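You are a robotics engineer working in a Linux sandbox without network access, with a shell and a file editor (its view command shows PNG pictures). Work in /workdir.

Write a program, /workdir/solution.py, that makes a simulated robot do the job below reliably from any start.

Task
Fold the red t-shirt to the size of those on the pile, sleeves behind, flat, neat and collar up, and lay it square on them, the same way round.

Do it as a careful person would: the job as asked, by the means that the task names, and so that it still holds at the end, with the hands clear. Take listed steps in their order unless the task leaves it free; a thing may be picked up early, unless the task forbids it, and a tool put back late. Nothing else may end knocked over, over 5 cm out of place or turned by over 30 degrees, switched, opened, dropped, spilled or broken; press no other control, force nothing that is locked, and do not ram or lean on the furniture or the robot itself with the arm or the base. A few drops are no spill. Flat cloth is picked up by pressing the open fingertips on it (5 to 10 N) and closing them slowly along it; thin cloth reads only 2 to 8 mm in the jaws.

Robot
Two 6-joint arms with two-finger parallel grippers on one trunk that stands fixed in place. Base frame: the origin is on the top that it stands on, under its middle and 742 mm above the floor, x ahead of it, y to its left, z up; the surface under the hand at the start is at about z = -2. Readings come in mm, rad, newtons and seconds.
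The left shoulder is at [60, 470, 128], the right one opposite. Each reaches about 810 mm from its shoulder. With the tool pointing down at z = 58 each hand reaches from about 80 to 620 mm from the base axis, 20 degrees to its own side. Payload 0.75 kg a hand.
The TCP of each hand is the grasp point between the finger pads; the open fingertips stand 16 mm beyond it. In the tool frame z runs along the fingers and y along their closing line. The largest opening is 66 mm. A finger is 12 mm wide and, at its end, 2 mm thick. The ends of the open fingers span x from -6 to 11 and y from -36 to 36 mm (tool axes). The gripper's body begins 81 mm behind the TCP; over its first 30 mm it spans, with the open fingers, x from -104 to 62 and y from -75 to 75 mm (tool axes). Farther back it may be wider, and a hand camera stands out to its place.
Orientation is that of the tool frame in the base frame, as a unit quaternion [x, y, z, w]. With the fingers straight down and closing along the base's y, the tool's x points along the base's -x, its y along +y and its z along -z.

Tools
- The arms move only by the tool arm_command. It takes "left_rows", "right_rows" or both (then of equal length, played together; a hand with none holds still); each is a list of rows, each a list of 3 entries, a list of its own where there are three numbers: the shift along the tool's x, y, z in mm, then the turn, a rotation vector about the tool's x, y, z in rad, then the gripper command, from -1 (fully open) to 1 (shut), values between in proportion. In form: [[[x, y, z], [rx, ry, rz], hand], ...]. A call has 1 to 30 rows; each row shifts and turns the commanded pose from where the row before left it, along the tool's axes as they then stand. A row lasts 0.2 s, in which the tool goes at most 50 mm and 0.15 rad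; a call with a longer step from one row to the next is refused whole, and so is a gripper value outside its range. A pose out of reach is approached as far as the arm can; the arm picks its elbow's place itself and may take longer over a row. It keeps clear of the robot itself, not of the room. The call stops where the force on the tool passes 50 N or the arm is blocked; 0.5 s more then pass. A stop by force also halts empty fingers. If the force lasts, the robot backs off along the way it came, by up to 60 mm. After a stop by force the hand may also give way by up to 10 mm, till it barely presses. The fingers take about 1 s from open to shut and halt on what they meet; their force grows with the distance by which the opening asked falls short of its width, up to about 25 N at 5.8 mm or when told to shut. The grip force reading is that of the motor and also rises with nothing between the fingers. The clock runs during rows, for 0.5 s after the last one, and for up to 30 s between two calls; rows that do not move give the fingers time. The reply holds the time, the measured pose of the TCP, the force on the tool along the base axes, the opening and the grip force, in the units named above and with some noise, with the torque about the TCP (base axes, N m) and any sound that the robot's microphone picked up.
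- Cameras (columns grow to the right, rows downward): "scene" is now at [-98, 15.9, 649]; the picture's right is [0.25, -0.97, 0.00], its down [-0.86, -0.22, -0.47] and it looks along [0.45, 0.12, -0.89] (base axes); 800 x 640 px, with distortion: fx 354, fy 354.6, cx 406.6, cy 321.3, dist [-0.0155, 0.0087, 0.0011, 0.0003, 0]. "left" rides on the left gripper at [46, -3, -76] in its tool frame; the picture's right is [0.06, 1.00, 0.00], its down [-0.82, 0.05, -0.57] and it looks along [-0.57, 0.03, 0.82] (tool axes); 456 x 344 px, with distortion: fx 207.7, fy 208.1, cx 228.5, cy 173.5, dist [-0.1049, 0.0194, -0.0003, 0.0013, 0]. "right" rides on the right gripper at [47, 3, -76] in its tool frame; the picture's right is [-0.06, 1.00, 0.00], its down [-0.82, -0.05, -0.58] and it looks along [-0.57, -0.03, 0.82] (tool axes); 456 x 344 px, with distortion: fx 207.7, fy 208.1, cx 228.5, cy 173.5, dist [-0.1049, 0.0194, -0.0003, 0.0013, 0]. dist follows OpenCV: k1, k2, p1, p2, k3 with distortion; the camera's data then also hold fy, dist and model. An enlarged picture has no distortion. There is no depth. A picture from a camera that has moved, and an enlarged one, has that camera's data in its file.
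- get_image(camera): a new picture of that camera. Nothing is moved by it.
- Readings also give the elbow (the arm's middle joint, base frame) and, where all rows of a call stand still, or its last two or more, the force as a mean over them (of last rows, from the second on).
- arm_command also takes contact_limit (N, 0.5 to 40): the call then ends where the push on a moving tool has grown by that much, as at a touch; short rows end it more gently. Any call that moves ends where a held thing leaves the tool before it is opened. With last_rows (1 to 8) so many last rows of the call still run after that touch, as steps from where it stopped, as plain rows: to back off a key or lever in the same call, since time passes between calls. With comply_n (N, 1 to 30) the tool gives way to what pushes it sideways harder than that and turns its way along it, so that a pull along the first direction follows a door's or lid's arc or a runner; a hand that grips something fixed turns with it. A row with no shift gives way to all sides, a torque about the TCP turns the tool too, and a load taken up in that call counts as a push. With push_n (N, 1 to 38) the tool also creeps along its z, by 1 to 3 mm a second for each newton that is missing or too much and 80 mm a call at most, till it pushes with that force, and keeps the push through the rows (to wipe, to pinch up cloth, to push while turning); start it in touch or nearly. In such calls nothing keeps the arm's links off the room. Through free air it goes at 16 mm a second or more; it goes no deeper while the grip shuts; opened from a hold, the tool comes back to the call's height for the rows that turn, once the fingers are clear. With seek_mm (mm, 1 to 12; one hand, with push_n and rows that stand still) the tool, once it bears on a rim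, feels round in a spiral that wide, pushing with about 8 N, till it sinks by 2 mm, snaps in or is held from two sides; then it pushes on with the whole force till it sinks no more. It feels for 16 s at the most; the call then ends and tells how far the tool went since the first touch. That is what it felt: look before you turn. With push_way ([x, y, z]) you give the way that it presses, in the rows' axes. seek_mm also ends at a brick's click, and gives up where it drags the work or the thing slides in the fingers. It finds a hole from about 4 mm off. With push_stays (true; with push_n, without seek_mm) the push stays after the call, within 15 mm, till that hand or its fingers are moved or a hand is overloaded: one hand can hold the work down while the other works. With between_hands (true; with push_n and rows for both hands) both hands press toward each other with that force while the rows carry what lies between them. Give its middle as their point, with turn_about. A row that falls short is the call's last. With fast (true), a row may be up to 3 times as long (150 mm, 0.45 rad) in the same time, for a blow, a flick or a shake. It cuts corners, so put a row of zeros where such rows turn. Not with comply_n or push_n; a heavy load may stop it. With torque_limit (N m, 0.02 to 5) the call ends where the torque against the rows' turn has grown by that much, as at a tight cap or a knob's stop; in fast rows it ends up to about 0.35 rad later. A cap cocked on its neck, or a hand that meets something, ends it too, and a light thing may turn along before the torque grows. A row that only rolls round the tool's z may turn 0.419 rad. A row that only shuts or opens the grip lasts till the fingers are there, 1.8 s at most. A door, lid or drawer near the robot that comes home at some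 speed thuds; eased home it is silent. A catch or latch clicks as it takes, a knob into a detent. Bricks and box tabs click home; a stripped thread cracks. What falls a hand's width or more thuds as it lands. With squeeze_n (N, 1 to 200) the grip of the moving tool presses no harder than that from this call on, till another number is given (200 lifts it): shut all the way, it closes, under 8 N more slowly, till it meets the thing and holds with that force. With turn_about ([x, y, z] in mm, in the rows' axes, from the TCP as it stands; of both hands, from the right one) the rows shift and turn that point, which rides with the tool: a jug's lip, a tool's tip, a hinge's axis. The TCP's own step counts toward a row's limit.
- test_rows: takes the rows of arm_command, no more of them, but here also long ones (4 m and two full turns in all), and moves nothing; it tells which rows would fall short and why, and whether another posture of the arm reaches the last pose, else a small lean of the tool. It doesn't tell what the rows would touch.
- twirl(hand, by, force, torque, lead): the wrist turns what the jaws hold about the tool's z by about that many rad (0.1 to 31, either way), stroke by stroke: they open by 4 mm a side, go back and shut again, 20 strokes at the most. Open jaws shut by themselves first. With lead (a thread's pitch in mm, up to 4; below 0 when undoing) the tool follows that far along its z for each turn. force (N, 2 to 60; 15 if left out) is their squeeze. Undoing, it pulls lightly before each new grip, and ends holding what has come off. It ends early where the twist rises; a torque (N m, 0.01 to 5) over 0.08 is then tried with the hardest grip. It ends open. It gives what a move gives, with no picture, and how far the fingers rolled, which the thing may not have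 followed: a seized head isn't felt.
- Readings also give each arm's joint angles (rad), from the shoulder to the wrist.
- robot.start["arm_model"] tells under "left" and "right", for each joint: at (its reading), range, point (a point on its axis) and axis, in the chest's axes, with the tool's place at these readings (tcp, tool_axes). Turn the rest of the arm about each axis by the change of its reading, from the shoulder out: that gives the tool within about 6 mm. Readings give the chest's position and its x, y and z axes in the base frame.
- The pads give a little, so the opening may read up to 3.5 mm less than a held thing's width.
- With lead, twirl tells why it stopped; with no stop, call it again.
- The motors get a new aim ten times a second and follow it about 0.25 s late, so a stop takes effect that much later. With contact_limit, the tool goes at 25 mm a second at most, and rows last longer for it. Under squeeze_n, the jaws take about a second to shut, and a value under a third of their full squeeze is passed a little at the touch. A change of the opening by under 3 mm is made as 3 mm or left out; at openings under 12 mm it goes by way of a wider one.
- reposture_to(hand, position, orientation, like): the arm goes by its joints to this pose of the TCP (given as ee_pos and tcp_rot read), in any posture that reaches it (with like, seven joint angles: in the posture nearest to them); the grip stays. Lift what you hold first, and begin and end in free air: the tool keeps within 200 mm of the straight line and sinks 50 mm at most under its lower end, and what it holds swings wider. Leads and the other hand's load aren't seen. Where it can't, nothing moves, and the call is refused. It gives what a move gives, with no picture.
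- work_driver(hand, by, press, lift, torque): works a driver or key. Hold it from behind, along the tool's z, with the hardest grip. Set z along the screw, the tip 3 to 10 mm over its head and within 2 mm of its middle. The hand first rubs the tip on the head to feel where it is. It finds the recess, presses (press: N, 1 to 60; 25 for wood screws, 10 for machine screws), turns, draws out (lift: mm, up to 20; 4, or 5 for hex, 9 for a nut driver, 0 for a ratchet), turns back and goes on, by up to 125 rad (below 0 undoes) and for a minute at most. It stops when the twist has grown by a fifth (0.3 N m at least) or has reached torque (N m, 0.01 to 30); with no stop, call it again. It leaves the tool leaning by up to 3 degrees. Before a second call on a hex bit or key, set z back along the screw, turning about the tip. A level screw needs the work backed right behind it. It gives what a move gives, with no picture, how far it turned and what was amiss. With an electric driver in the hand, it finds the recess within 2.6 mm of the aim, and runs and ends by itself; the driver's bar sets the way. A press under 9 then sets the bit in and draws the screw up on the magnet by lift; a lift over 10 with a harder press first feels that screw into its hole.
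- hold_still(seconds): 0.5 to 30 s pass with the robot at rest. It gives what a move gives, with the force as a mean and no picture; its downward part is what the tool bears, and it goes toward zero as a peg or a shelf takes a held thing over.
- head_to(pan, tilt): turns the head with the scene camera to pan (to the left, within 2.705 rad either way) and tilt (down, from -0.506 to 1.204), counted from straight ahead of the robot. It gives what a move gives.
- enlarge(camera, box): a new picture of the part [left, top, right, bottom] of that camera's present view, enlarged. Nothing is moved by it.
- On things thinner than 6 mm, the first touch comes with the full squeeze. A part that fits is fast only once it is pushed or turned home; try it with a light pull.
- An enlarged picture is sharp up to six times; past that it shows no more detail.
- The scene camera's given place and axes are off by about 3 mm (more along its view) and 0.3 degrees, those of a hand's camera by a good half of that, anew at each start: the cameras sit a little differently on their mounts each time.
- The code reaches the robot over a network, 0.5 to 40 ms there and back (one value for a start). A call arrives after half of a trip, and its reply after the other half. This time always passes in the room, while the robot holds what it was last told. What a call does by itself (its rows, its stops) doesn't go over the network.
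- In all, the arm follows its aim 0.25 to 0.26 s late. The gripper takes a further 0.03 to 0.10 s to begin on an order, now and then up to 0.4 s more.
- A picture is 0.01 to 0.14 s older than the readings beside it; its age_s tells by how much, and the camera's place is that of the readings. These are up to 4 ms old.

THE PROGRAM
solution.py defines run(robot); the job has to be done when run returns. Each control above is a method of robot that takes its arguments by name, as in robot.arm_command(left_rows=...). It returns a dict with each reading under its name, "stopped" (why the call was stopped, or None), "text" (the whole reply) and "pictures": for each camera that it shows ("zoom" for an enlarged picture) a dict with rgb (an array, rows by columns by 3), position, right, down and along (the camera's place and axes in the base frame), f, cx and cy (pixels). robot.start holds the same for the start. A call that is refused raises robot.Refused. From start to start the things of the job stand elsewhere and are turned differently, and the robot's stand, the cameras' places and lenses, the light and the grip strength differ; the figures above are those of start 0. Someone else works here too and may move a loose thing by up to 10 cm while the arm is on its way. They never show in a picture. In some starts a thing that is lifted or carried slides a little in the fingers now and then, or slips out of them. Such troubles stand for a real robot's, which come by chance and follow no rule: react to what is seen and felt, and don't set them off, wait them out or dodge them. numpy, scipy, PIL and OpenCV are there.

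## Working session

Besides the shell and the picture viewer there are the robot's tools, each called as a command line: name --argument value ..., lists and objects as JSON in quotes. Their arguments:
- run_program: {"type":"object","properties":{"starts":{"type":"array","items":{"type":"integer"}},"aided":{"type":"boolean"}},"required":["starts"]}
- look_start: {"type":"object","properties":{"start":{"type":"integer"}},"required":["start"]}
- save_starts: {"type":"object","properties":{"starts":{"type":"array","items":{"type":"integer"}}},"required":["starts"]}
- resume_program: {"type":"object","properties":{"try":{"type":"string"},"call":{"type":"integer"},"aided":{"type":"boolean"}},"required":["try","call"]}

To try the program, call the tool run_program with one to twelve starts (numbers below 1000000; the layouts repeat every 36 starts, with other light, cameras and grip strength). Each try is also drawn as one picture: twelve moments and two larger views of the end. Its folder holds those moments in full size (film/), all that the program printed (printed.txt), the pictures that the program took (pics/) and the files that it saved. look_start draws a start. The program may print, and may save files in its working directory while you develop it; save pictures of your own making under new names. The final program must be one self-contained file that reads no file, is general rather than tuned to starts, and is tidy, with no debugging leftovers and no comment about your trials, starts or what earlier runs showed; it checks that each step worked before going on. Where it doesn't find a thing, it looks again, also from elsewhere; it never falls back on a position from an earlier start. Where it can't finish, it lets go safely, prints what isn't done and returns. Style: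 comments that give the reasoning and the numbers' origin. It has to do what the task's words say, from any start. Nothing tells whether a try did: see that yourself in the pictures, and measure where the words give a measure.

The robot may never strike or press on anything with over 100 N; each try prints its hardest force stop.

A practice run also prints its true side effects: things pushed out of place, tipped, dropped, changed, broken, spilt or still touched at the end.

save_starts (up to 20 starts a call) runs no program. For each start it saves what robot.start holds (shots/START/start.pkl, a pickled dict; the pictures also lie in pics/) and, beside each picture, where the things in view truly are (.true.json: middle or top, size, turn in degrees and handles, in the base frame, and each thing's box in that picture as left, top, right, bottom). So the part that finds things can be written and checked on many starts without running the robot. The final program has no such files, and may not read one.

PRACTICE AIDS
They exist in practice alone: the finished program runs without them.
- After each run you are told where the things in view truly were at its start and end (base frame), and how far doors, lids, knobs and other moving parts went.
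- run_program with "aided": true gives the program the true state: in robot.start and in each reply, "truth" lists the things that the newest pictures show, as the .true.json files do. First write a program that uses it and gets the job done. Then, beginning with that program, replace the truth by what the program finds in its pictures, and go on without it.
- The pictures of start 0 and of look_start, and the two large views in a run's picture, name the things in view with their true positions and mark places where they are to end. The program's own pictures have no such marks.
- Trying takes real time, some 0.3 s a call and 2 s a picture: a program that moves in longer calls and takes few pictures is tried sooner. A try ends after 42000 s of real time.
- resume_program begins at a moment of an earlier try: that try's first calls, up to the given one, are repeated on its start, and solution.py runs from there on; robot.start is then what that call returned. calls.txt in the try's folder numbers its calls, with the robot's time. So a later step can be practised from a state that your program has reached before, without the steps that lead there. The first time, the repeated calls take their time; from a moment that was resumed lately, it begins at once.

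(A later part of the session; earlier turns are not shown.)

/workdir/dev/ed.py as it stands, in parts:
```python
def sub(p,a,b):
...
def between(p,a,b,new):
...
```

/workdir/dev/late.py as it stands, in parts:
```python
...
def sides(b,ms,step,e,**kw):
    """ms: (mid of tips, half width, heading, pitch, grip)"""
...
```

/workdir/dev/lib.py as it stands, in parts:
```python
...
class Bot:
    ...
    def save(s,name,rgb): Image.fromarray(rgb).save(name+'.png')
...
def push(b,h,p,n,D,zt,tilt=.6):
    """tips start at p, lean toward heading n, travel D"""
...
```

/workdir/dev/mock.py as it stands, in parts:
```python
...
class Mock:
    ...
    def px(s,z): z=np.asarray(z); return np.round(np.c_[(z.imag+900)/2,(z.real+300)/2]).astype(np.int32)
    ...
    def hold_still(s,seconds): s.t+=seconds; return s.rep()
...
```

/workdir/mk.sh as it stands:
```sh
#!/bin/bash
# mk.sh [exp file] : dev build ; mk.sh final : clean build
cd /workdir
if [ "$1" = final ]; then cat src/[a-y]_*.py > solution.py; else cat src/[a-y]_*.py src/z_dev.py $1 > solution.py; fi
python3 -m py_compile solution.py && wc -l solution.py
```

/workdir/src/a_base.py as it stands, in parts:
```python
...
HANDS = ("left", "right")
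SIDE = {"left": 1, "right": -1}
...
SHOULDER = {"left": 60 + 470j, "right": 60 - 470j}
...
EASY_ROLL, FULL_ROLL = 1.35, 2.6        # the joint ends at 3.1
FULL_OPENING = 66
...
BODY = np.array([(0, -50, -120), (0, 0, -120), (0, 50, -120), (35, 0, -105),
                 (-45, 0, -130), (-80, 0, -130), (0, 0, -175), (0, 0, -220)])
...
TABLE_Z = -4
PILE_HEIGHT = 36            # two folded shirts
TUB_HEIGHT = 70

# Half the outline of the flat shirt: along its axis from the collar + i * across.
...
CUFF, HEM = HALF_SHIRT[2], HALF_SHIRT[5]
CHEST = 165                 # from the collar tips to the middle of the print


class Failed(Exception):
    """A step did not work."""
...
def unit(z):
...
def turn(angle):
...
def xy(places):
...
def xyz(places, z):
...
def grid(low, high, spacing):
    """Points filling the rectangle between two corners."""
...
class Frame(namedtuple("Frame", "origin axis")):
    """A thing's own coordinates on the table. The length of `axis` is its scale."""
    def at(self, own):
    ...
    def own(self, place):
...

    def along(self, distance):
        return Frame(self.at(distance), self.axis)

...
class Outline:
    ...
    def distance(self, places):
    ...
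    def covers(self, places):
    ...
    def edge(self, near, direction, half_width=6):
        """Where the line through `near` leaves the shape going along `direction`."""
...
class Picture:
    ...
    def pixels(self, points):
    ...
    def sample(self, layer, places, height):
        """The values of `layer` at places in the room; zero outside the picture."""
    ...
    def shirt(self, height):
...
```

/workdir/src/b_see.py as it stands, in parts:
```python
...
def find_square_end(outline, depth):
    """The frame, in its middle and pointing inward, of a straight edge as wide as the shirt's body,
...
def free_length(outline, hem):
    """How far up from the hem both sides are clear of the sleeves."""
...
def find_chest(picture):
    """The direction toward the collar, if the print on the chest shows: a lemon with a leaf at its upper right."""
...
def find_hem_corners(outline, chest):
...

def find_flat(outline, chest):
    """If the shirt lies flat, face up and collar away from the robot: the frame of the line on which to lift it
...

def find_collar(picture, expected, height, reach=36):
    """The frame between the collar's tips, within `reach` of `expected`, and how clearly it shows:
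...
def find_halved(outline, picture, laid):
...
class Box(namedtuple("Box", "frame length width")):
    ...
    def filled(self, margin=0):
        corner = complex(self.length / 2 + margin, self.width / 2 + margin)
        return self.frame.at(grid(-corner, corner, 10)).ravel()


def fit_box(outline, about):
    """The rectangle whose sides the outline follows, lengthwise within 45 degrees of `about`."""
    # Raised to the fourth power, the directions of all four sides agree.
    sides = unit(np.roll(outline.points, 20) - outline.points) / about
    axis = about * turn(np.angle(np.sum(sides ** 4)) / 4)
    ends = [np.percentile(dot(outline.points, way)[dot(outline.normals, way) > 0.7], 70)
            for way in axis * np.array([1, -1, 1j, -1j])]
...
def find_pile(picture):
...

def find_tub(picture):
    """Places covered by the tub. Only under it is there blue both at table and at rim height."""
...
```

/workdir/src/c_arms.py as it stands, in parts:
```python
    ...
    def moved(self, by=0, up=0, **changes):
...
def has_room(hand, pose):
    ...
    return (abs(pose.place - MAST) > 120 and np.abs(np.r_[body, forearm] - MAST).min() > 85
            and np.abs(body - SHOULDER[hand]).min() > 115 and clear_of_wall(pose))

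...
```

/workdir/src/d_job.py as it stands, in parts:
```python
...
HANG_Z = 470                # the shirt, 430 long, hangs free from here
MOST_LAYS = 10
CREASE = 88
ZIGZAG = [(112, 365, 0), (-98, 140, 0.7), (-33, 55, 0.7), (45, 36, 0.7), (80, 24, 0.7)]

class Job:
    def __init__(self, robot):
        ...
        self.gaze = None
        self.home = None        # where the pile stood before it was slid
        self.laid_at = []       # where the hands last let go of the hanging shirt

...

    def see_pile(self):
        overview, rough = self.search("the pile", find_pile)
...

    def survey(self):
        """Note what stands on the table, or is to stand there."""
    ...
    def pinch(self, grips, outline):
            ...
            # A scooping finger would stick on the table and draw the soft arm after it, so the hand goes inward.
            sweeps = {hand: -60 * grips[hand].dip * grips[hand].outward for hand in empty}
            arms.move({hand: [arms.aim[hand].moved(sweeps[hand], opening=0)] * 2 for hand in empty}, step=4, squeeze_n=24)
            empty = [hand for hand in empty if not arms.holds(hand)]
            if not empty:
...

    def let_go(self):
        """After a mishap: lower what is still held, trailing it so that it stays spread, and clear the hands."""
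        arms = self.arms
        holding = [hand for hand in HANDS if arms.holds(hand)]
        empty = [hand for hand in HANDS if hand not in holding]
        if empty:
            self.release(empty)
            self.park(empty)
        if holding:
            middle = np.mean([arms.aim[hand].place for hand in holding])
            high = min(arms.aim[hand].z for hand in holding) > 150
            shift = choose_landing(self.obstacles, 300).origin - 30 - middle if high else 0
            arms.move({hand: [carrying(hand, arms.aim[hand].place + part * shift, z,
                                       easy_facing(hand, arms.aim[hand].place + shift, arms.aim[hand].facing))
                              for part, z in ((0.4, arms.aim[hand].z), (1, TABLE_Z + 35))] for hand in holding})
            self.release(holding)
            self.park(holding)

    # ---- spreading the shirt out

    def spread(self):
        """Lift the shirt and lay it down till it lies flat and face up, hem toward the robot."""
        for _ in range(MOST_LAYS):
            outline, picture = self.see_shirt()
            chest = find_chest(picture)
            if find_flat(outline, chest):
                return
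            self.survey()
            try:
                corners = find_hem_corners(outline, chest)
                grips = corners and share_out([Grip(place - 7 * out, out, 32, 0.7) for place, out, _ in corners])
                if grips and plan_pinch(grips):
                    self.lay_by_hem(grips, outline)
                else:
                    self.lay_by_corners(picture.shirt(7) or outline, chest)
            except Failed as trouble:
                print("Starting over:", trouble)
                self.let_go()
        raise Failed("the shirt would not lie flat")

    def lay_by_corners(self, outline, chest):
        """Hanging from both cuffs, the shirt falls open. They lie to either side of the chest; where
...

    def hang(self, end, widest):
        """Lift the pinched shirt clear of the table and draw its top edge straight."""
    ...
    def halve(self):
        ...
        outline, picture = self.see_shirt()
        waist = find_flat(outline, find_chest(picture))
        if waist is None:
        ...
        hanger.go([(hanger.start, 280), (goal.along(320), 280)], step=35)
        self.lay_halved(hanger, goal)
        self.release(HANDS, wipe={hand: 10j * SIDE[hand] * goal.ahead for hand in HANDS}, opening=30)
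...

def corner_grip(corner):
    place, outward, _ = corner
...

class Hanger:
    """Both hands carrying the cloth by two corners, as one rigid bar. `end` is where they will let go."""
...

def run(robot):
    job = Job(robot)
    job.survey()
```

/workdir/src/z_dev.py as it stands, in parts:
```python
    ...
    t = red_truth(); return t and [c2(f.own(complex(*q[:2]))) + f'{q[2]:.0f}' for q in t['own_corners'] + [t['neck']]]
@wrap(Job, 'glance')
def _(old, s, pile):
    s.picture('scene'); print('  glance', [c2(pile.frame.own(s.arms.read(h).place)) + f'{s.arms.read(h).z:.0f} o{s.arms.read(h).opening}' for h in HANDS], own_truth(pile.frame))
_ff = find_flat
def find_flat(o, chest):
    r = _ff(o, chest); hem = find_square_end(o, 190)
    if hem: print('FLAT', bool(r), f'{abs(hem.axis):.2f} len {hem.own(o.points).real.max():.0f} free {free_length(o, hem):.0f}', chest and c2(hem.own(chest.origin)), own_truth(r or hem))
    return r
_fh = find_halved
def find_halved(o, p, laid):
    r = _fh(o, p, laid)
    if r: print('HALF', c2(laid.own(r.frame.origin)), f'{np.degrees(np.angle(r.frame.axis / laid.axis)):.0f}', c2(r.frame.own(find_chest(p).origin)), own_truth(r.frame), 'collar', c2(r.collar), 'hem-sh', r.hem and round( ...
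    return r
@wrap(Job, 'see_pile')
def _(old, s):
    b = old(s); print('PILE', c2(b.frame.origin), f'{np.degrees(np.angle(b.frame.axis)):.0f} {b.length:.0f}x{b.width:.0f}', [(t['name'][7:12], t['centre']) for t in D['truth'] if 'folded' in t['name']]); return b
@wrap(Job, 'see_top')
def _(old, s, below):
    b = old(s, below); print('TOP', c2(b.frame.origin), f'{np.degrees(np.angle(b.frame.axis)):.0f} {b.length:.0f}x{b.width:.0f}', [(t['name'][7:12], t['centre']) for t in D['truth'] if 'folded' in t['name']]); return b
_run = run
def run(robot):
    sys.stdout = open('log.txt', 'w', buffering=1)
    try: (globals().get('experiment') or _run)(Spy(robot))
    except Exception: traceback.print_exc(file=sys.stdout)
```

View /workdir/v/m.png

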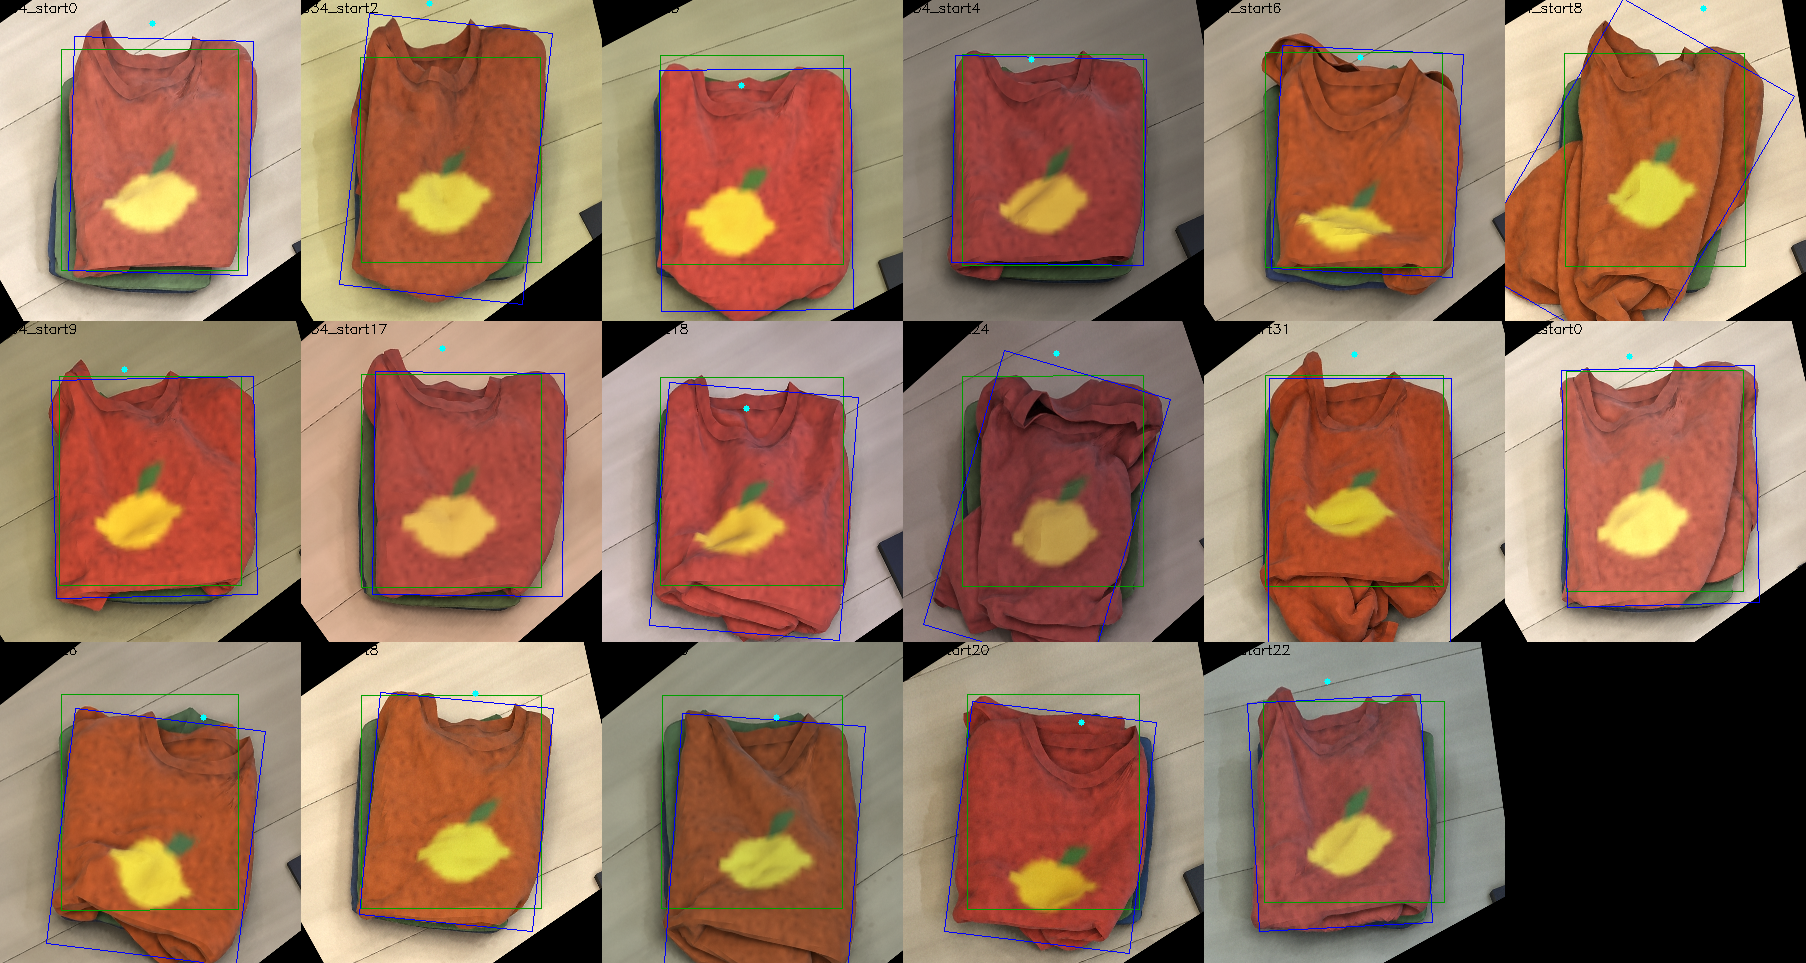

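```bash
cd /workdir && cat dev/ed.py
python3 - <<'E'
exec(open('dev/ed.py').read())
sub(A,"PILE_HEIGHT = 36            # two folded shirts\n","PILE_HEIGHT = 36            # two folded shirts\nPACKET_HEIGHT = 52          # the middle of the rounded edge of a third one on top\n")
sub(C,"SHOULDER[hand]).min() > 115","SHOULDER[hand]).min() > 143")
between(B,"def find_flat(","def find_collar(",'''def find_flat(outline, chest, leeway):
    """If the shirt lies flat, face up and collar away from the robot: the frame of the line on which to lift it
    for halving. A print more than `leeway` off its place means that the front has slid over the back."""
    hem = chest and find_square_end(outline, 190)
    if hem is None or hem.ahead.real < 0.7 or hem.own(outline.points).real.max() < HEM.real - 2 * leeway:
        return None
    astray = hem.own(chest.origin) - (HEM.real - CHEST)
    waist = WAIST + astray.real / 2
    if abs(astray) > leeway or free_length(outline, hem) < waist + 10:
        return None
    return Frame(hem.at(waist), hem.ahead)


''')
sub(A,"CHEST = 165                 # from the collar tips to the middle of the print\n","""CHEST = 165                 # from the collar tips to the middle of the print
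WAIST = 225                 # from the hem to the cross fold: the hem then comes to lie just under the shoulders
CREASE = 98                 # from the axis to a side fold: half the pile's width, and what the pinch gathers
""")
sub(B,'''        return self.frame.at(grid(-corner, corner, 10)).ravel()
''','''        return self.frame.at(grid(-corner, corner, 10)).ravel()

    def corners(self):
        return self.frame.at(np.add.outer((-self.length, self.length), (-1j * self.width, 1j * self.width)).ravel() / 2)

    def beyond(self, places):
        """How far places lie beyond the ends, and beyond the sides."""
        return np.abs(xy(self.frame.own(places))) - (self.length / 2, self.width / 2)
''')
sub(B,"def find_tub(",'''def judge_packet(outline, picture, pile):
    """Measure the folded shirt on the pile. Returns its box, how far left of its middle the collar lies,
    and its faults, each as a part of what is allowed."""
    box = fit_box(outline, pile.frame.axis)
    collar, clarity = find_collar(picture, box.frame.along(box.length / 2), PACKET_HEIGHT + 8)
    aside = box.frame.own(collar.origin).imag
    # What stands higher than the rest seems farther from the camera than it is.
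    nearer = outline.points - 14 * unit(outline.points - complex(*picture.position[:2]))
    jutting = np.minimum(box.beyond(outline.points).max(axis=1), box.beyond(nearer).max(axis=1))
    around = box.filled(60)
    bare = box.beyond(around[picture.sample(picture.green, around, PILE_HEIGHT - 10)]).max(axis=1)
    return box, aside, {
        "its length is wrong": abs(box.length - pile.length - 10) / 25,     # being thicker, it seems 10 mm longer
        "its width is wrong": abs(box.width - pile.width - 5) / 25,
        "its edges are off the pile's": np.abs(pile.beyond(box.corners()) - (5, 2)).max() / 25,
        "it leaves the pile bare": np.sort(np.r_[bare, np.zeros(4)])[-4] / 25,
        "something sticks out": jutting.max() / 15,
        "it is not square": (1 - outline.area / (box.length * box.width)) / 0.15,
        "its collar is not in the middle": abs(aside) / 25,
        "its collar does not show": 0.045 / max(clarity, 0.03)}


def find_tub(''')
between(J,"CREASE = 88","class Job:",'''

def zigzag(width):
    """(across the pile, above it, tilt of the hands) for laying the hanging halved shirt on it.

    Going right and down, the hands lay the right sleeve and side on the pile. Where they turn back, the right
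    fold forms. Going left they lay the front over it, and the short left side is drawn under as it meets the pile.
    """
    return [(115, 370, 0), (-width / 2 - 10, width - 42, 0.7), (-33, 55, 0.7), (45, 36, 0.7), (width / 2 - 10, 24, 0.7)]


''')
sub(J,'''        self.home = None        # where the pile stood before it was slid
''','''        self.pile = None        # where the pile was last known to be
        self.top = None         # the red shirt's box, while it lies on the pile and hides it
        self.home = None        # where the pile stood before it was slid
        self.obstacles = self.taken = cKDTree(xy(ROBOT_FEET))
''')
between(J,"    def see_pile(","    def survey(",'''    def see_pile(self, turned=1):
        """Under the red shirt the pile is followed by that; `turned` is about how far it has been turned since."""
        if self.top:
            before = self.top.frame
            self.top = fit_box(self.see_shirt(PACKET_HEIGHT)[0], before.axis * turned)
            self.pile = self.pile._replace(frame=self.top.frame.carry(before.relative(self.pile.frame)))
        else:
            overview, rough = self.search("the pile", find_pile)
            self.pile = find_pile(self.close_up(overview, rough.filled(30), PILE_HEIGHT)) or rough
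        return self.pile

''')
sub(A,'''    def along(self, distance):''','''    def carry(self, own):
        return Frame(self.at(own.origin), self.axis * own.axis)

    def relative(self, frame):
        return Frame(self.own(frame.origin), frame.axis / self.axis)

    def along(self, distance):''')
sub(J,'''            arms.move({hand: [arms.aim[hand].moved(sweeps[hand], opening=0)] * 2 for hand in empty}, step=4, squeeze_n=24)
''','''            arms.shut(sweeps)
''')
sub(J,'''            sweeps = {hand: -60 * grips[hand].dip * grips[hand].outward for hand in empty}
            arms.shut(sweeps)
''','''            arms.shut({hand: -1.2 * grips[hand].opening * grips[hand].dip * grips[hand].outward for hand in empty})
''')
open(C,'a').write('''
    def shut(self, shifts):
        """Shut the fingers while the hands shift, and wait till they are there: the cloth reads 8 mm at most."""
        self.move({hand: [self.aim[hand].moved(shift, opening=0)] * 2 for hand, shift in shifts.items()},
                  step=2, squeeze_n=24)
        for _ in range(3):
            if max(self.read(hand).opening for hand in shifts) > 8:
                self.readings = self.robot.hold_still(seconds=0.5)
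''')
between(J,"    def let_go(","    def lay_by_corners(",'''    def let_go(self):
        """After a mishap: lay what is still held on the table, trailing it so that it stays spread; clear the hands."""
        arms = self.arms
        holding = [hand for hand in HANDS if arms.holds(hand) and arms.read(hand).z > TABLE_Z + 25]
        others = [hand for hand in HANDS if hand not in holding]
        if others:
            self.release(others, opening=36)
            self.park(others)
        if holding:
            held = {hand: arms.aim[hand] for hand in holding}
            middle = np.mean([pose.place for pose in held.values()])
            end = choose_landing(self.obstacles, 300)
            stations = ((middle, 250), (end.at(-250), HANG_Z), (end.at(-290), 340), (end.at(-20), TABLE_Z + 30))
            arms.move({hand: [easy_pose(hand, pose.place - middle + place, z, pose.facing) for place, z in stations]
                       for hand, pose in held.items()})
            self.release(holding, opening=36)
            self.park(holding)

    # ---- spreading the shirt out

    def spread(self):
        """Lift the shirt and lay it down till it lies flat and face up, hem toward the robot.

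        Hanging it by the cuffs brings out the hem, and hanging it by the hem the rest, so these take turns.
        """
        last = None
        for count in range(MOST_LAYS):
            outline, picture = self.see_shirt()
            chest = find_chest(picture)
            if find_flat(outline, chest, 9 + count):
                return
            self.survey()
            corners = find_hem_corners(outline, chest)
            grips = corners and share_out([Grip(place - 7 * out, out, 32, 0.7) for place, out, _ in corners])
            try:
                if not grips or not plan_pinch(grips) or last == "hem" and picture.yellow.sum() > 50:
                    self.lay_by_corners(picture.shirt(7) or outline, chest)
                    last = "corners"
                elif last == "hem":
                    self.turn_round(grips, outline)
                    last = "turn"
                else:
                    self.lay_by_hem(grips, outline)
                    last = "hem"
            except Failed as trouble:
                print(f"Trying again: {trouble}.")
                self.let_go()
                last = None
        raise Failed("the shirt would not lie flat")

''')
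sub(J,"    def hang(self, end, widest):",'''    def turn_round(self, grips, outline):
        """The shirt lies face down. Turn it by over a quarter, so that next each hand takes the other hem corner."""
        self.pinch(grips, outline)
        end = Frame(MID_TABLE - 130j, turn(1.85))
        hanger = Hanger(self.arms, end, FULL_ROLL)
        hanger.lift(Frame(MID_TABLE - 40, turn(0.7)))
        hanger.go([(Frame(MID_TABLE, turn(1.3)), 330), (end.along(70), 120), (end, TABLE_Z + 12)])
        self.release(HANDS, opening=32)
        self.park()

    def hang(self, end, widest):''')
sub(J,"find_flat(outline, find_chest(picture))","find_flat(outline, find_chest(picture), 25)")
between(J,"        self.lay_halved(hanger, goal)","def corner_grip(",'''        # Going forward while still high drags the lower half straight, before the upper one comes down on it.
        hanger.go([(goal.along(ahead), TABLE_Z + z) for ahead, z in ((315, 205), (190, 190), (120, 90), (0, 10))], step=35)
        self.release(HANDS, wipe={hand: 10j * SIDE[hand] * goal.ahead for hand in HANDS}, opening=30)
        self.park()
        return goal

    def lift_halved(self, laid):
        """Lift the halved shirt by both ends of the line of its left side fold, with all its layers.
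        Returns the hanger, and how far the shirt's middle is from the hanger's, toward the cross fold."""
        outline, picture = self.see_shirt(6)
        half = find_halved(outline, picture, laid)
        if half is None or half.hem is None or not -20 < (half.hem - half.shoulder).real < 36:
            raise Failed("the hem did not come to lie at the shoulders")
        ahead = half.frame.ahead
        inner, outer = sorted((half.shoulder, half.hem), key=np.real)
        opening = min(44 + 1.5 * abs(outer - inner), FULL_OPENING)
        fold = outline.edge(half.frame.at(1j * (CREASE - 6)), -ahead)
        held = self.pinch({"left": Grip(fold + 4 * ahead, -ahead, 34, 0.2, -1j * ahead, 0.12),
                           "right": Grip(half.frame.at(outer + 11 - opening / 2), ahead, opening, 0.2, 1j * ahead, 0.17)},
                          outline)
        self.floor = self.arms.read("left").lowest - 4      # the pinched cloth is under the fingertips
        hanger = Hanger(self.arms, BERTH.carry(Frame(80j, 1j)), FULL_ROLL)
        hanger.span += 3
        hanger.go([(hanger.start.along(-back), z) for back, z in ((20, 110), (80, 260), (100, 395))], step=35)
        return hanger, half.frame.own((held["left"] + held["right"]) / 2).real - half.collar.real / 2

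    def stack(self, hanger, middle, strictness):
        """Lay the hanging shirt on the pile with both sides under it. Measure it before letting go,
        and if it is off, lift it again and lay it with that allowed for."""
        aim, width = Frame(middle, 1), 180
        for count in range(MOST_STACKINGS):
            pile = self.see_pile()
            if not near(pile.frame, BERTH, 45, 0.4):
                fault = "the pile has been moved"
                break
            frame = pile.frame.carry(aim)
            self.cross_pile(hanger, frame, zigzag(width), 30)
            box, aside, faults = judge_packet(*self.see_shirt(PACKET_HEIGHT), pile)
            fault = max(faults, key=faults.get)
            if faults[fault] < strictness + 0.07 * count:
                self.top = box
                self.release(HANDS, wipe={hand: -8 * SIDE[hand] * frame.ahead for hand in HANDS}, opening=30)
                self.park(aside=560)
                return
            self.cross_pile(hanger, frame, [(20, 120, 0.5), (0, 240, 0.2), (70, 370, 0), (270, 370, 0)], 46)
            if faults["its length is wrong"] > 1.2:
                break       # a layer is not in the pinch and hangs out
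            # Part of each error is chance, so only most of it is made up for.
            error = pile.frame.relative(box.frame)
            aim = Frame(0.7 * error.origin, error.axis ** 0.7).relative(aim)
            wanted = np.clip(box.width - 2 * aside, pile.width - 3, pile.width + 12)    # centres the collar
            width = np.clip(width + 0.7 * (wanted - box.width), 155, 205)
        hanger.go([(hanger.start.along(-back), TABLE_Z + z) for back, z in ((230, 330), (130, 190), (0, 15))])
        self.release(HANDS, opening=36)
        raise Failed(f"the shirt would not lie neatly: {fault}")

    def cross_pile(self, hanger, frame, stations, step):
        for across, height, tilt in stations:
            hanger.go([(frame.carry(Frame(1j * across, 1j)), self.floor + PILE_HEIGHT + height, -tilt)], step)
            hanger.make_up_for_sag()

    def inspect(self, strictness):
        """With the hands clear, check the shirt on the pile against the task's measures."""
        self.top, _, faults = judge_packet(*self.see_shirt(PACKET_HEIGHT), self.pile)
        fault = max(faults, key=faults.get)
        if faults[fault] > strictness:
            raise Failed(f"the shirt is on the pile, but {fault}")

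    def take_off(self):
        """If the shirt lies on the pile, pinch it on top, near the collar's end, and lay it on the table again."""
        arms, outline, spots = self.arms, self.see_shirt(PACKET_HEIGHT)[0], self.pile.filled(-25)
        spots = spots[outline.covers(spots) & (outline.distance(spots) > 30)]
        if len(spots):
            spot = spots[np.abs(spots - self.pile.frame.at(45)).argmin()]
            facing = unit(spot - SHOULDER["right"])
            arms.approach({"right": carrying("right", spot, TABLE_Z + PACKET_HEIGHT + 40, facing, 44)})
            arms.touch_down(["right"], TABLE_Z + PILE_HEIGHT + 6)
            arms.shut({"right": 0})
            if not arms.holds("right"):
                raise Failed("the shirt lies badly on the pile and the fingers did not get hold of it")
            self.top = None
            self.let_go()
        self.top = None

    # ---- sliding the pile

    def slide_pile(self, goal):
        """Push the pile to `goal`, looking after each push. Tells whether it has come near enough."""
        pile = self.see_pile()
        for _ in range(6):
            if near(pile.frame, goal, 22, 0.18):
                break
            in_way = ROBOT_FEET if self.top else np.r_[ROBOT_FEET, self.see_shirt()[0].filled()]
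            poses = plan_slide(pile, goal, 12, cKDTree(xy(in_way)))
            if poses is None:
                break
            self.arms.move({"right": self.arms.swing("right", withdrawn("right", poses[0], 155))})
            turned = 1
            if self.pile_unmoved():
                self.home = self.home or pile.frame
                self.shove(poses)
                turned = poses[-1].facing / poses[0].facing
            self.park(["right"], 600)
            pile = self.see_pile(turned)
        return near(pile.frame, goal, 36, 0.3)

    def pile_unmoved(self):
        """Whether none of the pile's top shows beside where it was last seen."""
        picture, box = self.picture("scene"), self.top or self.pile
        around = box.filled(120)
        around = around[box.beyond(around).max(axis=1) > 22]
        colour, height = (picture.red, PACKET_HEIGHT) if self.top else (picture.green, PILE_HEIGHT - 10)
        return picture.sample(colour, around, height).sum() < 12

    def shove(self, poses):
        """Push with the right hand's open fingertips, just clear of the table, along `poses`."""
        arms = self.arms
        arms.move({"right": [poses[0].moved(up=25)]})
        try:
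            arms.touch_down(["right"])
            z = np.clip(arms.read("right").z, TABLE_Z + 2, TABLE_Z + 9) + 6
        except Failed:
            z = TABLE_Z + 10        # over the table's edge; its height is known well enough without
        way = [pose._replace(z=z) for pose in poses]
        arms.move({"right": [arms.aim["right"]._replace(z=z)] + way[1:]}, step=20)
        arms.move({"right": [withdrawn("right", way[-1], 150)]})

    def return_pile(self):
        if self.home and not self.slide_pile(self.home):
            raise Failed("the pile is not back in its place")

    # ---- all of it

    def attempt(self, strictness):
        self.park(aside=600)
        if self.pile:
            self.take_off()
        at_berth = self.slide_pile(BERTH)       # at first the crumpled shirt may be in the way
        self.spread()
        if not (at_berth and self.pile_unmoved() or self.slide_pile(BERTH)):
            raise Failed("the pile cannot be brought within reach of both hands")
        self.survey()
        self.stack(*self.lift_halved(self.halve()), strictness)
        self.inspect(max(1, strictness + 0.2))


''')
sub(J,"        self.obstacles = self.taken =","        self.floor = TABLE_Z    # the table's height as last felt\n        self.obstacles = self.taken =")
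sub(J,"MOST_LAYS = 10\n","MOST_LAYS, MOST_STACKINGS, MOST_ATTEMPTS = 10, 4, 5\n")
sub(J,"class Hanger:",'''def easy_pose(hand, place, z, facing):
    return carrying(hand, place, z, easy_facing(hand, place, facing))


class Hanger:''')
s=open(J).read(); open(J,'w').write(s[:s.index("def run(robot):")]+'''def run(robot):
    job, undone = Job(robot), []

    def carry_out(step, *arguments):
        """Returns what went wrong, if anything; the hands are then emptied and taken clear."""
        try:
            return step(*arguments)
        except Failed as trouble:
            job.recover()
            return trouble

    for count in range(MOST_ATTEMPTS):
        # At first only a lay well within the measures will do, as the camera is a few millimetres unsure.
        trouble = carry_out(job.attempt, 0.55 + 0.1 * count)
        if not trouble:
            break
        print(f"Attempt {count + 1} failed: {trouble}.")
    undone = [trouble, carry_out(job.return_pile) and carry_out(job.return_pile)]
    if not any(undone):
        undone.append(carry_out(job.inspect, 1.2))
    for trouble in filter(None, undone):
        print(f"Not done: {trouble}.")
    if not any(undone):
        print("The red t-shirt lies folded on the pile.")
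''')
sub(J,"    job, undone = Job(robot), []\n","    job = Job(robot)\n")
sub(J,"    # ---- spreading the shirt out\n",'''    def recover(self):
        """Let go with care; if that fails too, just open the hands and raise them."""
        for steps in ([self.let_go], [lambda: self.release(HANDS, opening=50), self.park], [self.park]):
            try:
                for step in steps:
                    step()
                return
            except Failed as trouble:
                print(f"While letting go: {trouble}.")

    # ---- spreading the shirt out
''')
between(Z,"@wrap(Job, 'glance')","_fh = find_halved",'''_ff = find_flat
def find_flat(o, chest, leeway):
    r = _ff(o, chest, leeway); hem = find_square_end(o, 190)
    if hem: print('FLAT', bool(r), f'{abs(hem.axis):.2f} len {hem.own(o.points).real.max():.0f} free {free_length(o, hem):.0f}', chest and c2(hem.own(chest.origin)), own_truth(r or hem))
    return r
_jp = judge_packet
def judge_packet(o, p, pile):
    b, aside, faults = r = _jp(o, p, pile); t = red_truth(); g = next((q for q in D['truth'] if 'green' in q['name']), None); D['ptop'] = ptop = D.get('ptop') or 32
    print('PACK', D.get('tag', ''), D['view'][0], c2(pile.frame.own(b.frame.origin)), f'{np.degrees(np.angle(b.frame.axis / pile.frame.axis)):.0f} {b.length:.0f}x{b.width:.0f} col {aside:.0f}',
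          ' '.join(f'{k}{v*100:.0f}' for k, v in zip('LWEBJSCV', faults.values())), t and f"| mean {t['centre'][2]-ptop:.0f} top {t['top_z']-ptop:.0f} " + ' '.join(own_truth(pile.frame)), g and 'green ' + c2(pile.frame.own(complex(*g['centre'][:2]))))
    G = pile.frame.at(grid(-150 - 130j, 149 + 129j, 1))[::-1, ::-1]; px = p.pixels(xyz(G, TABLE_Z + PACKET_HEIGHT)).astype(np.float32); im = cv2.remap(D['raw']['rgb'], px[..., 0], px[..., 1], 1).copy()
    P = lambda q: (int(130 - pile.frame.own(q).imag), int(150 - pile.frame.own(q).real))
    for B, c in ((pile, (0, 160, 0)), (b, (0, 0, 255))): cv2.polylines(im, [np.array([P(q) for q in B.corners()[[0, 1, 3, 2]]])], True, c, 1)
    cv2.putText(im, D.get('tag', '') + f' {max(faults.values()):.2f}', (2, 295), 0, .5, (0, 0, 255)); Image.fromarray(im).save('p' + D['view'][0][1:] + '.png')
    pickle.dump(tuple(pile.frame) + tuple(pile[1:]), open('p' + D['view'][0][1:] + '.pkl', 'wb'))
    return r
@wrap(Job, 'inspect')
def _(old, s, k):
    D['tag'] = 'free'
    try: return old(s, k)
    finally: D['tag'] = ''
@wrap(Job, 'shove')
def _(old, s, p):
    print(f'PUSH {c2(p[0].place)}->{c2(p[-2].place)} f{np.degrees(np.angle(p[0].facing)):4.0f}>{np.degrees(np.angle(p[-1].facing)):4.0f} l{p[0].lean:.2f}'); return old(s, p)
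for _n in ('lay_by_corners', 'lay_by_hem', 'turn_round', 'drag', 'halve', 'take_off', 'return_pile'):
    @wrap(Job, _n)
    def _(old, s, *a, _n=_n):
        print('DO', _n, f'call {s.robot.calls} [{time.time()-T0:.0f}]')
        if time.time() - T0 > D.get('limit', 1e9) and _n != 'return_pile': raise TimeoutError
        return old(s, *a)
''')
between(Z,"@wrap(Job, 'see_pile')","_run = run",'''@wrap(Job, 'see_pile')
def _(old, s, *a):
    b = old(s, *a); g = next((q for q in D['truth'] if 'green' in q['name']), None)
    if g and not s.top: D['ptop'] = g['top_z']
    print('PILE', c2(b.frame.origin), f'{np.degrees(np.angle(b.frame.axis)):.0f} {b.length:.0f}x{b.width:.0f}', *[t['name'][7] + c2(complex(*t['centre'][:2])) for t in D['truth'] if 'folded' in t['name']]); return b
''')
E
cat > exp/e7.py <<'E'
D['limit'] = 4000
def side_views(job, top, tag):
    arms = job.arms; f = top.frame
    for hand, d, dist in (('left', 1j * f.ahead, 215),):
        try:
            pose = carrying(hand, f.origin + dist * d, 20, -d, 66, -.95 * d)
            arms.approach({hand: pose}, 100); job.picture(hand); Image.fromarray(D['raw']['rgb'][::-1, ::-1]).save(f's{tag}_{hand}.png')
            arms.move({hand: [withdrawn(hand, pose, 120)]}); job.park([hand], 560)
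        except Failed as e: print('side', e)
@wrap(Job, 'stack')
def _(old, s, hanger, middle, strictness):
    s.picture('scene'); print('HANG', [f'{c2(hanger.start.own(s.arms.read(h).place))}{s.arms.read(h).z:.0f} o{s.arms.read(h).opening}' for h in HANDS], own_truth(hanger.start))
    V = {'P1': [(115, 370, 0), (-100, 138, .7), (-10, 85, .7), (80, 24, .7)],
         'P2': [(115, 370, 0), (-100, 130, .7), (-20, 125, .7), (50, 70, .7), (80, 24, .7)],
         'P3': [(115, 370, 0), (-100, 110, .1), (-10, 70, .1), (80, 22, .1)],
         'P4': [(115, 370, 0), (10, 290, .3), (-105, 150, .7), (-70, 70, .7), (20, 50, .7), (80, 24, .7)]}
    names = list(V); names = names[START % 4:] + names[:START % 4]
    if not D.get('tried'):
        D['tried'] = 1; pile = s.see_pile(); frame = pile.frame.along(middle)
        for k in names[:3]:
            D['tag'] = k; s.cross_pile(hanger, frame, V[k], 30); f = judge_packet(*s.see_shirt(PACKET_HEIGHT), pile)[2]
            stop = k == names[2] or f['its length is wrong'] > 1.2
            s.cross_pile(hanger, frame, [(20, 120, 0.5), (0, 240, 0.2), (70, 370, 0)] + [(270, 370, 0)] * int(stop), 46)
            if stop: break
    D['tag'] = 'P0'
    old(s, hanger, middle, strictness)
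    if D.get('patted'): return
    D['patted'] = 1; D['tag'] = 'rel'; top = judge_packet(*s.see_shirt(PACKET_HEIGHT), s.pile)[0]; arms = s.arms; f = top.frame
    side_views(s, top, 'a')
    z = s.floor + PILE_HEIGHT; spots = [f.at(q) for q in (85 + 55j, 15 + 45j, 15 - 45j, -70 - 45j)]
    P = lambda q, h: carrying('right', q, z + h, f.ahead, 40)
    arms.approach({'right': P(spots[0], 65)})
    arms.move({'right': [P(q, h) for q in spots for h in (65, 10, 10, 65)]}, step=35); s.park(['right'], 560)
    side_views(s, top, 'b')
E
./mk.sh exp/e7.py && for s in 0 1 31; do timeout 600 python3 dev/mock.py $s; grep -vE "^(#|LOOK|PINCH|  sight|  slack)" /tmp/mock/000_start$s/log.txt | cut -c1-150 | head -60; done
```

```text
def sub(p,a,b):
    s=open(p).read(); assert s.count(a)==1,(p,a,s.count(a)); open(p,'w').write(s.replace(a,b))
def between(p,a,b,new):
    s=open(p).read(); i=s.index(a); j=s.index(b,i) if b else len(s); open(p,'w').write(s[:i]+new+s[j:])
A,B,C,J,Z=['/workdir/src/'+f for f in ('a_base.py','b_see.py','c_arms.py','d_job.py','z_dev.py')]
1531 solution.py
0 sim time 563
PUSH (325,-44)->(372,-198) f -78>-119 l0.55
DO lay_by_corners call 19 [2]
MOCK no room left [162. 286. 425.]
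MOCK no room left [126. 286. 410.]
MOCK no room left [ 90. 286. 395.]
MOCK no room right [ 90. -86. 395.]
MOCK no room left [114. 286. 374.]
MOCK no room right [ 250. -470.  230.]
FLAT False 1.00 len 311 free 232 None None
DO lay_by_hem call 42 [3]
MOCK no room left [250. 470. 230.]
FLAT True 1.01 len 429 free 242 (264,-1) None
DO halve call 64 [4]
FLAT True 1.01 len 429 free 242 (264,-1) None
MOCK no room right [ 250. -470.  230.]
HALF (-9,-1) -0 (59,2) None collar (226,2) hem-sh 7
HANG ['(-100,90)395 o2.0', '(-100,-90)395 o2.0'] None
PACK P1 t07 (-177,311) -21 198x405 col -2 L105 W887 E1776 B0 J150 S75 C8 V23 None None
PACK P2 t08 (-177,311) -21 198x405 col -2 L105 W887 E1776 B0 J150 S75 C8 V23 None None
PACK P3 t09 (-177,311) -21 198x405 col -2 L105 W887 E1776 B0 J150 S75 C8 V23 None None
PACK P0 t10 (-177,311) -21 198x405 col -2 L105 W887 E1776 B0 J150 S75 C8 V23 None None
MOCK no room left [250. 470. 230.]
Attempt 1 failed: the left hand does not reach far enough.
DO take_off call 147 [9]
FLAT False 1.00 len 312 free 232 None None
DO lay_by_hem call 154 [10]
MOCK no room left [250. 470. 230.]
MOCK no room right [ 250. -470.  230.]
FLAT True 1.01 len 429 free 242 (264,-1) None
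DO halve call 176 [11]
PILE (298,-173) 12 213x179
PUSH (325,-44)->(372,-198) f -78>-119 l0.55
PILE (290,-236) -26 214x178
DO lay_by_corners call 19 [2]
MOCK no room left [162. 286. 425.]
MOCK no room left [126. 286. 410.]
MOCK no room left [ 90. 286. 395.]
MOCK no room right [ 90. -86. 395.]
MOCK no room left [114. 286. 374.]
MOCK no room right [ 250. -470.  230.]
FLAT False 1.00 len 311 free 232 None None
DO lay_by_hem call 42 [3]
MOCK no room left [250. 470. 230.]
FLAT True 1.01 len 429 free 242 (264,-1) None
DO halve call 64 [4]
FLAT True 1.01 len 429 free 242 (264,-1) None
MOCK no room right [ 250. -470.  230.]
HALF (-9,-1) -0 (59,2) None collar (226,2) hem-sh 7
HANG ['(-100,90)395 o2.0', '(-100,-90)395 o2.0'] None
PILE (290,-236) -26 214x178
PACK P1 t07 (-177,311) -21 198x405 col -2 L105 W887 E1776 B0 J150 S75 C8 V23 None None
PACK P2 t08 (-177,311) -21 198x405 col -2 L105 W887 E1776 B0 J150 S75 C8 V23 None None
PACK P3 t09 (-177,311) -21 198x405 col -2 L105 W887 E1776 B0 J150 S75 C8 V23 None None
PILE (290,-236) -26 214x178
PACK P0 t10 (-177,311) -21 198x405 col -2 L105 W887 E1776 B0 J150 S75 C8 V23 None None
PILE (290,-236) -26 214x178
MOCK no room left [250. 470. 230.]
Attempt 1 failed: the left hand does not reach far enough.
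DO take_off call 147 [9]
PILE (290,-236) -26 214x178
FLAT False 1.00 len 312 free 232 None None
DO lay_by_hem call 154 [10]
MOCK no room left [250. 470. 230.]
MOCK no room right [ 250. -470.  230.]
FLAT True 1.01 len 429 free 242 (264,-1) None
DO halve call 176 [11]
FLAT True 1.01 len 429 free 242 (264,-1) None
MOCK no room right [ 250. -470.  230.]
HALF (-9,-1) -0 (59,2) None collar (226,2) hem-sh 7
HANG ['(-100,90)395 o2.0', '(-100,-90)395 o2.0'] None
PILE (290,-236) -26 214x178
PACK P0 t16 (-177,311) -21 198x405 col -2 L105 W887 E1776 B0 J150 S75 C8 V23 None None
PILE (290,-236) -26 214x178
MOCK no room left [250. 470. 230.]
Attempt 2 failed: the left hand does not reach far enough.
DO take_off call 228 [14]
PILE (290,-236) -26 214x178
FLAT False 1.00 len 312 free 232 None None
DO lay_by_hem call 235 [15]
MOCK no room left [250. 470. 230.]
MOCK no room right [ 250. -470.  230.]
FLAT True 1.01 len 429 free 242 (264,-1) None
DO halve call 257 [16]
FLAT True 1.01 len 429 free 242 (264,-1) None
MOCK no room right [ 250. -470.  230.]
HALF (-9,-1) -0 (59,2) None collar (226,2) hem-sh 7
HANG ['(-100,90)395 o2.0', '(-100,-90)395 o2.0'] None
PILE (290,-236) -26 214x178
PACK P0 t22 (-177,311) -21 198x405 col -2 L105 W887 E1776 B0 J150 S75 C8 V23 None None
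PILE (290,-236) -26 214x178
1 sim time 598
PUSH (28,-249)->(167,-247) f -19> -23 l0.55
PUSH (122,-211)->(180,-216) f -22> -29 l0.55
DO lay_by_corners call 30 [2]
MOCK no room right [ 90. -36. 395.]
MOCK no room right [114. -36. 374.]
MOCK no room right [ 250. -470.  230.]
FLAT False 1.00 len 311 free 232 None None
DO lay_by_hem call 51 [3]
MOCK no room left [250. 470. 230.]
FLAT True 1.01 len 429 free 242 (264,-1) None
DO halve call 73 [5]
FLAT True 1.01 len 429 free 242 (264,-1) None
MOCK no room right [ 250. -470.  230.]
HALF (-9,-1) -0 (59,2) None collar (226,2) hem-sh 7
HANG ['(-100,90)395 o2.0', '(-100,-90)395 o2.0'] None
PACK P2 t08 (-172,330) -19 198x405 col -2 L99 W885 E1848 B0 J150 S75 C8 V23 None None
PACK P3 t09 (-172,330) -19 198x405 col -2 L99 W885 E1848 B0 J150 S75 C8 V23 None None
PACK P4 t10 (-172,330) -19 198x405 col -2 L99 W885 E1848 B0 J150 S75 C8 V23 None None
PACK P0 t11 (-172,330) -19 198x405 col -2 L99 W885 E1848 B0 J150 S75 C8 V23 None None
MOCK no room left [250. 470. 230.]
Attempt 1 failed: the left hand does not reach far enough.
DO take_off call 158 [9]
FLAT False 1.00 len 312 free 233 None None
DO lay_by_hem call 165 [10]
MOCK no room left [250. 470. 230.]
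MOCK no room right [ 250. -470.  230.]
FLAT True 1.01 len 429 free 242 (264,-1) None
DO halve call 187 [11]
FLAT True 1.01 len 429 free 242 (264,-1) None
MOCK no room right [ 250. -470.  230.]
PILE (169,-260) -19 213x177
PUSH (28,-249)->(167,-247) f -19> -23 l0.55
PILE (252,-251) -22 212x177
PUSH (122,-211)->(180,-216) f -22> -29 l0.55
PILE (266,-251) -27 212x178
DO lay_by_corners call 30 [2]
MOCK no room right [ 90. -36. 395.]
MOCK no room right [114. -36. 374.]
MOCK no room right [ 250. -470.  230.]
FLAT False 1.00 len 311 free 232 None None
DO lay_by_hem call 51 [3]
MOCK no room left [250. 470. 230.]
FLAT True 1.01 len 429 free 242 (264,-1) None
DO halve call 73 [5]
FLAT True 1.01 len 429 free 242 (264,-1) None
MOCK no room right [ 250. -470.  230.]
HALF (-9,-1) -0 (59,2) None collar (226,2) hem-sh 7
HANG ['(-100,90)395 o2.0', '(-100,-90)395 o2.0'] None
PILE (266,-251) -27 212x178
PACK P2 t08 (-172,330) -19 198x405 col -2 L99 W885 E1848 B0 J150 S75 C8 V23 None None
PACK P3 t09 (-172,330) -19 198x405 col -2 L99 W885 E1848 B0 J150 S75 C8 V23 None None
PACK P4 t10 (-172,330) -19 198x405 col -2 L99 W885 E1848 B0 J150 S75 C8 V23 None None
PILE (266,-251) -27 212x178
PACK P0 t11 (-172,330) -19 198x405 col -2 L99 W885 E1848 B0 J150 S75 C8 V23 None None
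PILE (266,-251) -27 212x178
MOCK no room left [250. 470. 230.]
Attempt 1 failed: the left hand does not reach far enough.
DO take_off call 158 [9]
PILE (266,-251) -27 212x178
FLAT False 1.00 len 312 free 233 None None
DO lay_by_hem call 165 [10]
MOCK no room left [250. 470. 230.]
MOCK no room right [ 250. -470.  230.]
FLAT True 1.01 len 429 free 242 (264,-1) None
DO halve call 187 [11]
FLAT True 1.01 len 429 free 242 (264,-1) None
MOCK no room right [ 250. -470.  230.]
HALF (-9,-1) -0 (59,2) None collar (226,2) hem-sh 7
HANG ['(-100,90)395 o2.0', '(-100,-90)395 o2.0'] None
PILE (266,-251) -27 212x178
PACK P0 t17 (-172,330) -19 198x405 col -2 L99 W885 E1848 B0 J150 S75 C8 V23 None None
PILE (266,-251) -27 212x178
MOCK no room left [250. 470. 230.]
Attempt 2 failed: the left hand does not reach far enough.
DO take_off call 239 [14]
PILE (266,-251) -27 212x178
FLAT False 1.00 len 312 free 233 None None
DO lay_by_hem call 246 [15]
MOCK no room left [250. 470. 230.]
MOCK no room right [ 250. -470.  230.]
FLAT True 1.01 len 429 free 242 (264,-1) None
DO halve call 268 [16]
FLAT True 1.01 len 429 free 242 (264,-1) None
MOCK no room right [ 250. -470.  230.]
HALF (-9,-1) -0 (59,2) None collar (226,2) hem-sh 7
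HANG ['(-100,90)395 o2.0', '(-100,-90)395 o2.0'] None
PILE (266,-251) -27 212x178
PACK P0 t23 (-172,330) -19 198x405 col -2 L99 W885 E1848 B0 J150 S75 C8 V23 None None
PILE (266,-251) -27 212x178
MOCK no room left [250. 470. 230.]
31 sim time 595
DO lay_by_corners call 10 [2]
MOCK no room right [ 202. -331.  410.]
MOCK no room right [ 184. -348.  395.]
MOCK no room right [ 216. -341.  363.]
MOCK no room right [ 250. -470.  230.]
FLAT False 1.00 len 312 free 231 None None
DO lay_by_hem call 35 [4]
MOCK no room left [250. 470. 230.]
MOCK no room right [ 250. -470.  230.]
FLAT True 1.01 len 430 free 243 (264,-1) None
PUSH (293,-646)->(381,-422) f  62>  61 l0.55
PUSH (488,-490)->(335,-329) f 151> 151 l0.45
DO halve call 78 [6]
FLAT True 1.01 len 430 free 243 (264,-1) None
MOCK no room right [ 250. -470.  230.]
HALF (-9,-1) -0 (59,2) None collar (226,2) hem-sh 7
HANG ['(-100,90)395 o2.0', '(-100,-90)395 o2.0'] None
PACK P4 t09 (-183,323) -17 198x405 col -2 L112 W883 E1817 B0 J150 S75 C8 V23 None None
PACK P1 t10 (-183,323) -17 198x405 col -2 L112 W883 E1817 B0 J150 S75 C8 V23 None None
PACK P2 t11 (-183,323) -17 198x405 col -2 L112 W883 E1817 B0 J150 S75 C8 V23 None None
PACK P0 t12 (-183,323) -17 198x405 col -2 L112 W883 E1817 B0 J150 S75 C8 V23 None None
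MOCK no room left [250. 470. 230.]
Attempt 1 failed: the left hand does not reach far enough.
DO take_off call 163 [11]
FLAT False 1.00 len 312 free 233 None None
DO lay_by_hem call 172 [13]
MOCK no room left [250. 470. 230.]
MOCK no room right [ 250. -470.  230.]
FLAT True 1.01 len 429 free 243 (264,-0) None
DO halve call 198 [15]
PILE (338,-535) -28 215x179
DO lay_by_corners call 10 [2]
MOCK no room right [ 202. -331.  410.]
MOCK no room right [ 184. -348.  395.]
MOCK no room right [ 216. -341.  363.]
MOCK no room right [ 250. -470.  230.]
FLAT False 1.00 len 312 free 231 None None
DO lay_by_hem call 35 [4]
MOCK no room left [250. 470. 230.]
MOCK no room right [ 250. -470.  230.]
FLAT True 1.01 len 430 free 243 (264,-1) None
PILE (338,-535) -28 215x179
PUSH (293,-646)->(381,-422) f  62>  61 l0.55
PILE (385,-391) -29 215x180
PUSH (488,-490)->(335,-329) f 151> 151 l0.45
PILE (269,-250) -29 216x179
DO halve call 78 [6]
FLAT True 1.01 len 430 free 243 (264,-1) None
MOCK no room right [ 250. -470.  230.]
HALF (-9,-1) -0 (59,2) None collar (226,2) hem-sh 7
HANG ['(-100,90)395 o2.0', '(-100,-90)395 o2.0'] None
PILE (269,-250) -29 216x179
PACK P4 t09 (-183,323) -17 198x405 col -2 L112 W883 E1817 B0 J150 S75 C8 V23 None None
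PACK P1 t10 (-183,323) -17 198x405 col -2 L112 W883 E1817 B0 J150 S75 C8 V23 None None
PACK P2 t11 (-183,323) -17 198x405 col -2 L112 W883 E1817 B0 J150 S75 C8 V23 None None
PILE (269,-250) -29 216x179
PACK P0 t12 (-183,323) -17 198x405 col -2 L112 W883 E1817 B0 J150 S75 C8 V23 None None
PILE (269,-250) -29 216x179
MOCK no room left [250. 470. 230.]
Attempt 1 failed: the left hand does not reach far enough.
DO take_off call 163 [11]
PILE (260,-267) -29 216x142
FLAT False 1.00 len 312 free 233 None None
DO lay_by_hem call 172 [13]
MOCK no room left [250. 470. 230.]
MOCK no room right [ 250. -470.  230.]
FLAT True 1.01 len 429 free 243 (264,-0) None
PILE (269,-250) -29 216x179
DO halve call 198 [15]
FLAT True 1.01 len 429 free 243 (264,-0) None
MOCK no room right [ 250. -470.  230.]
HALF (-9,-1) -0 (59,2) None collar (226,2) hem-sh 7
HANG ['(-100,90)395 o2.0', '(-100,-90)395 o2.0'] None
PILE (269,-250) -29 216x179
PACK P0 t19 (-183,323) -17 198x405 col -2 L112 W883 E1817 B0 J150 S75 C8 V23 None None
PILE (269,-250) -29 216x179
MOCK no room left [250. 470. 230.]
Attempt 2 failed: the left hand does not reach far enough.
DO take_off call 250 [18]
PILE (260,-267) -29 216x142
FLAT False 1.00 len 312 free 233 None None
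DO lay_by_hem call 259 [20]
MOCK no room left [250. 470. 230.]
MOCK no room right [ 250. -470.  230.]
FLAT True 1.01 len 429 free 243 (264,-0) None
PILE (269,-250) -29 216x179
DO halve call 285 [21]
FLAT True 1.01 len 429 free 243 (264,-0) None
MOCK no room right [ 250. -470.  230.]
HALF (-9,-1) -0 (59,2) None collar (226,2) hem-sh 7
```

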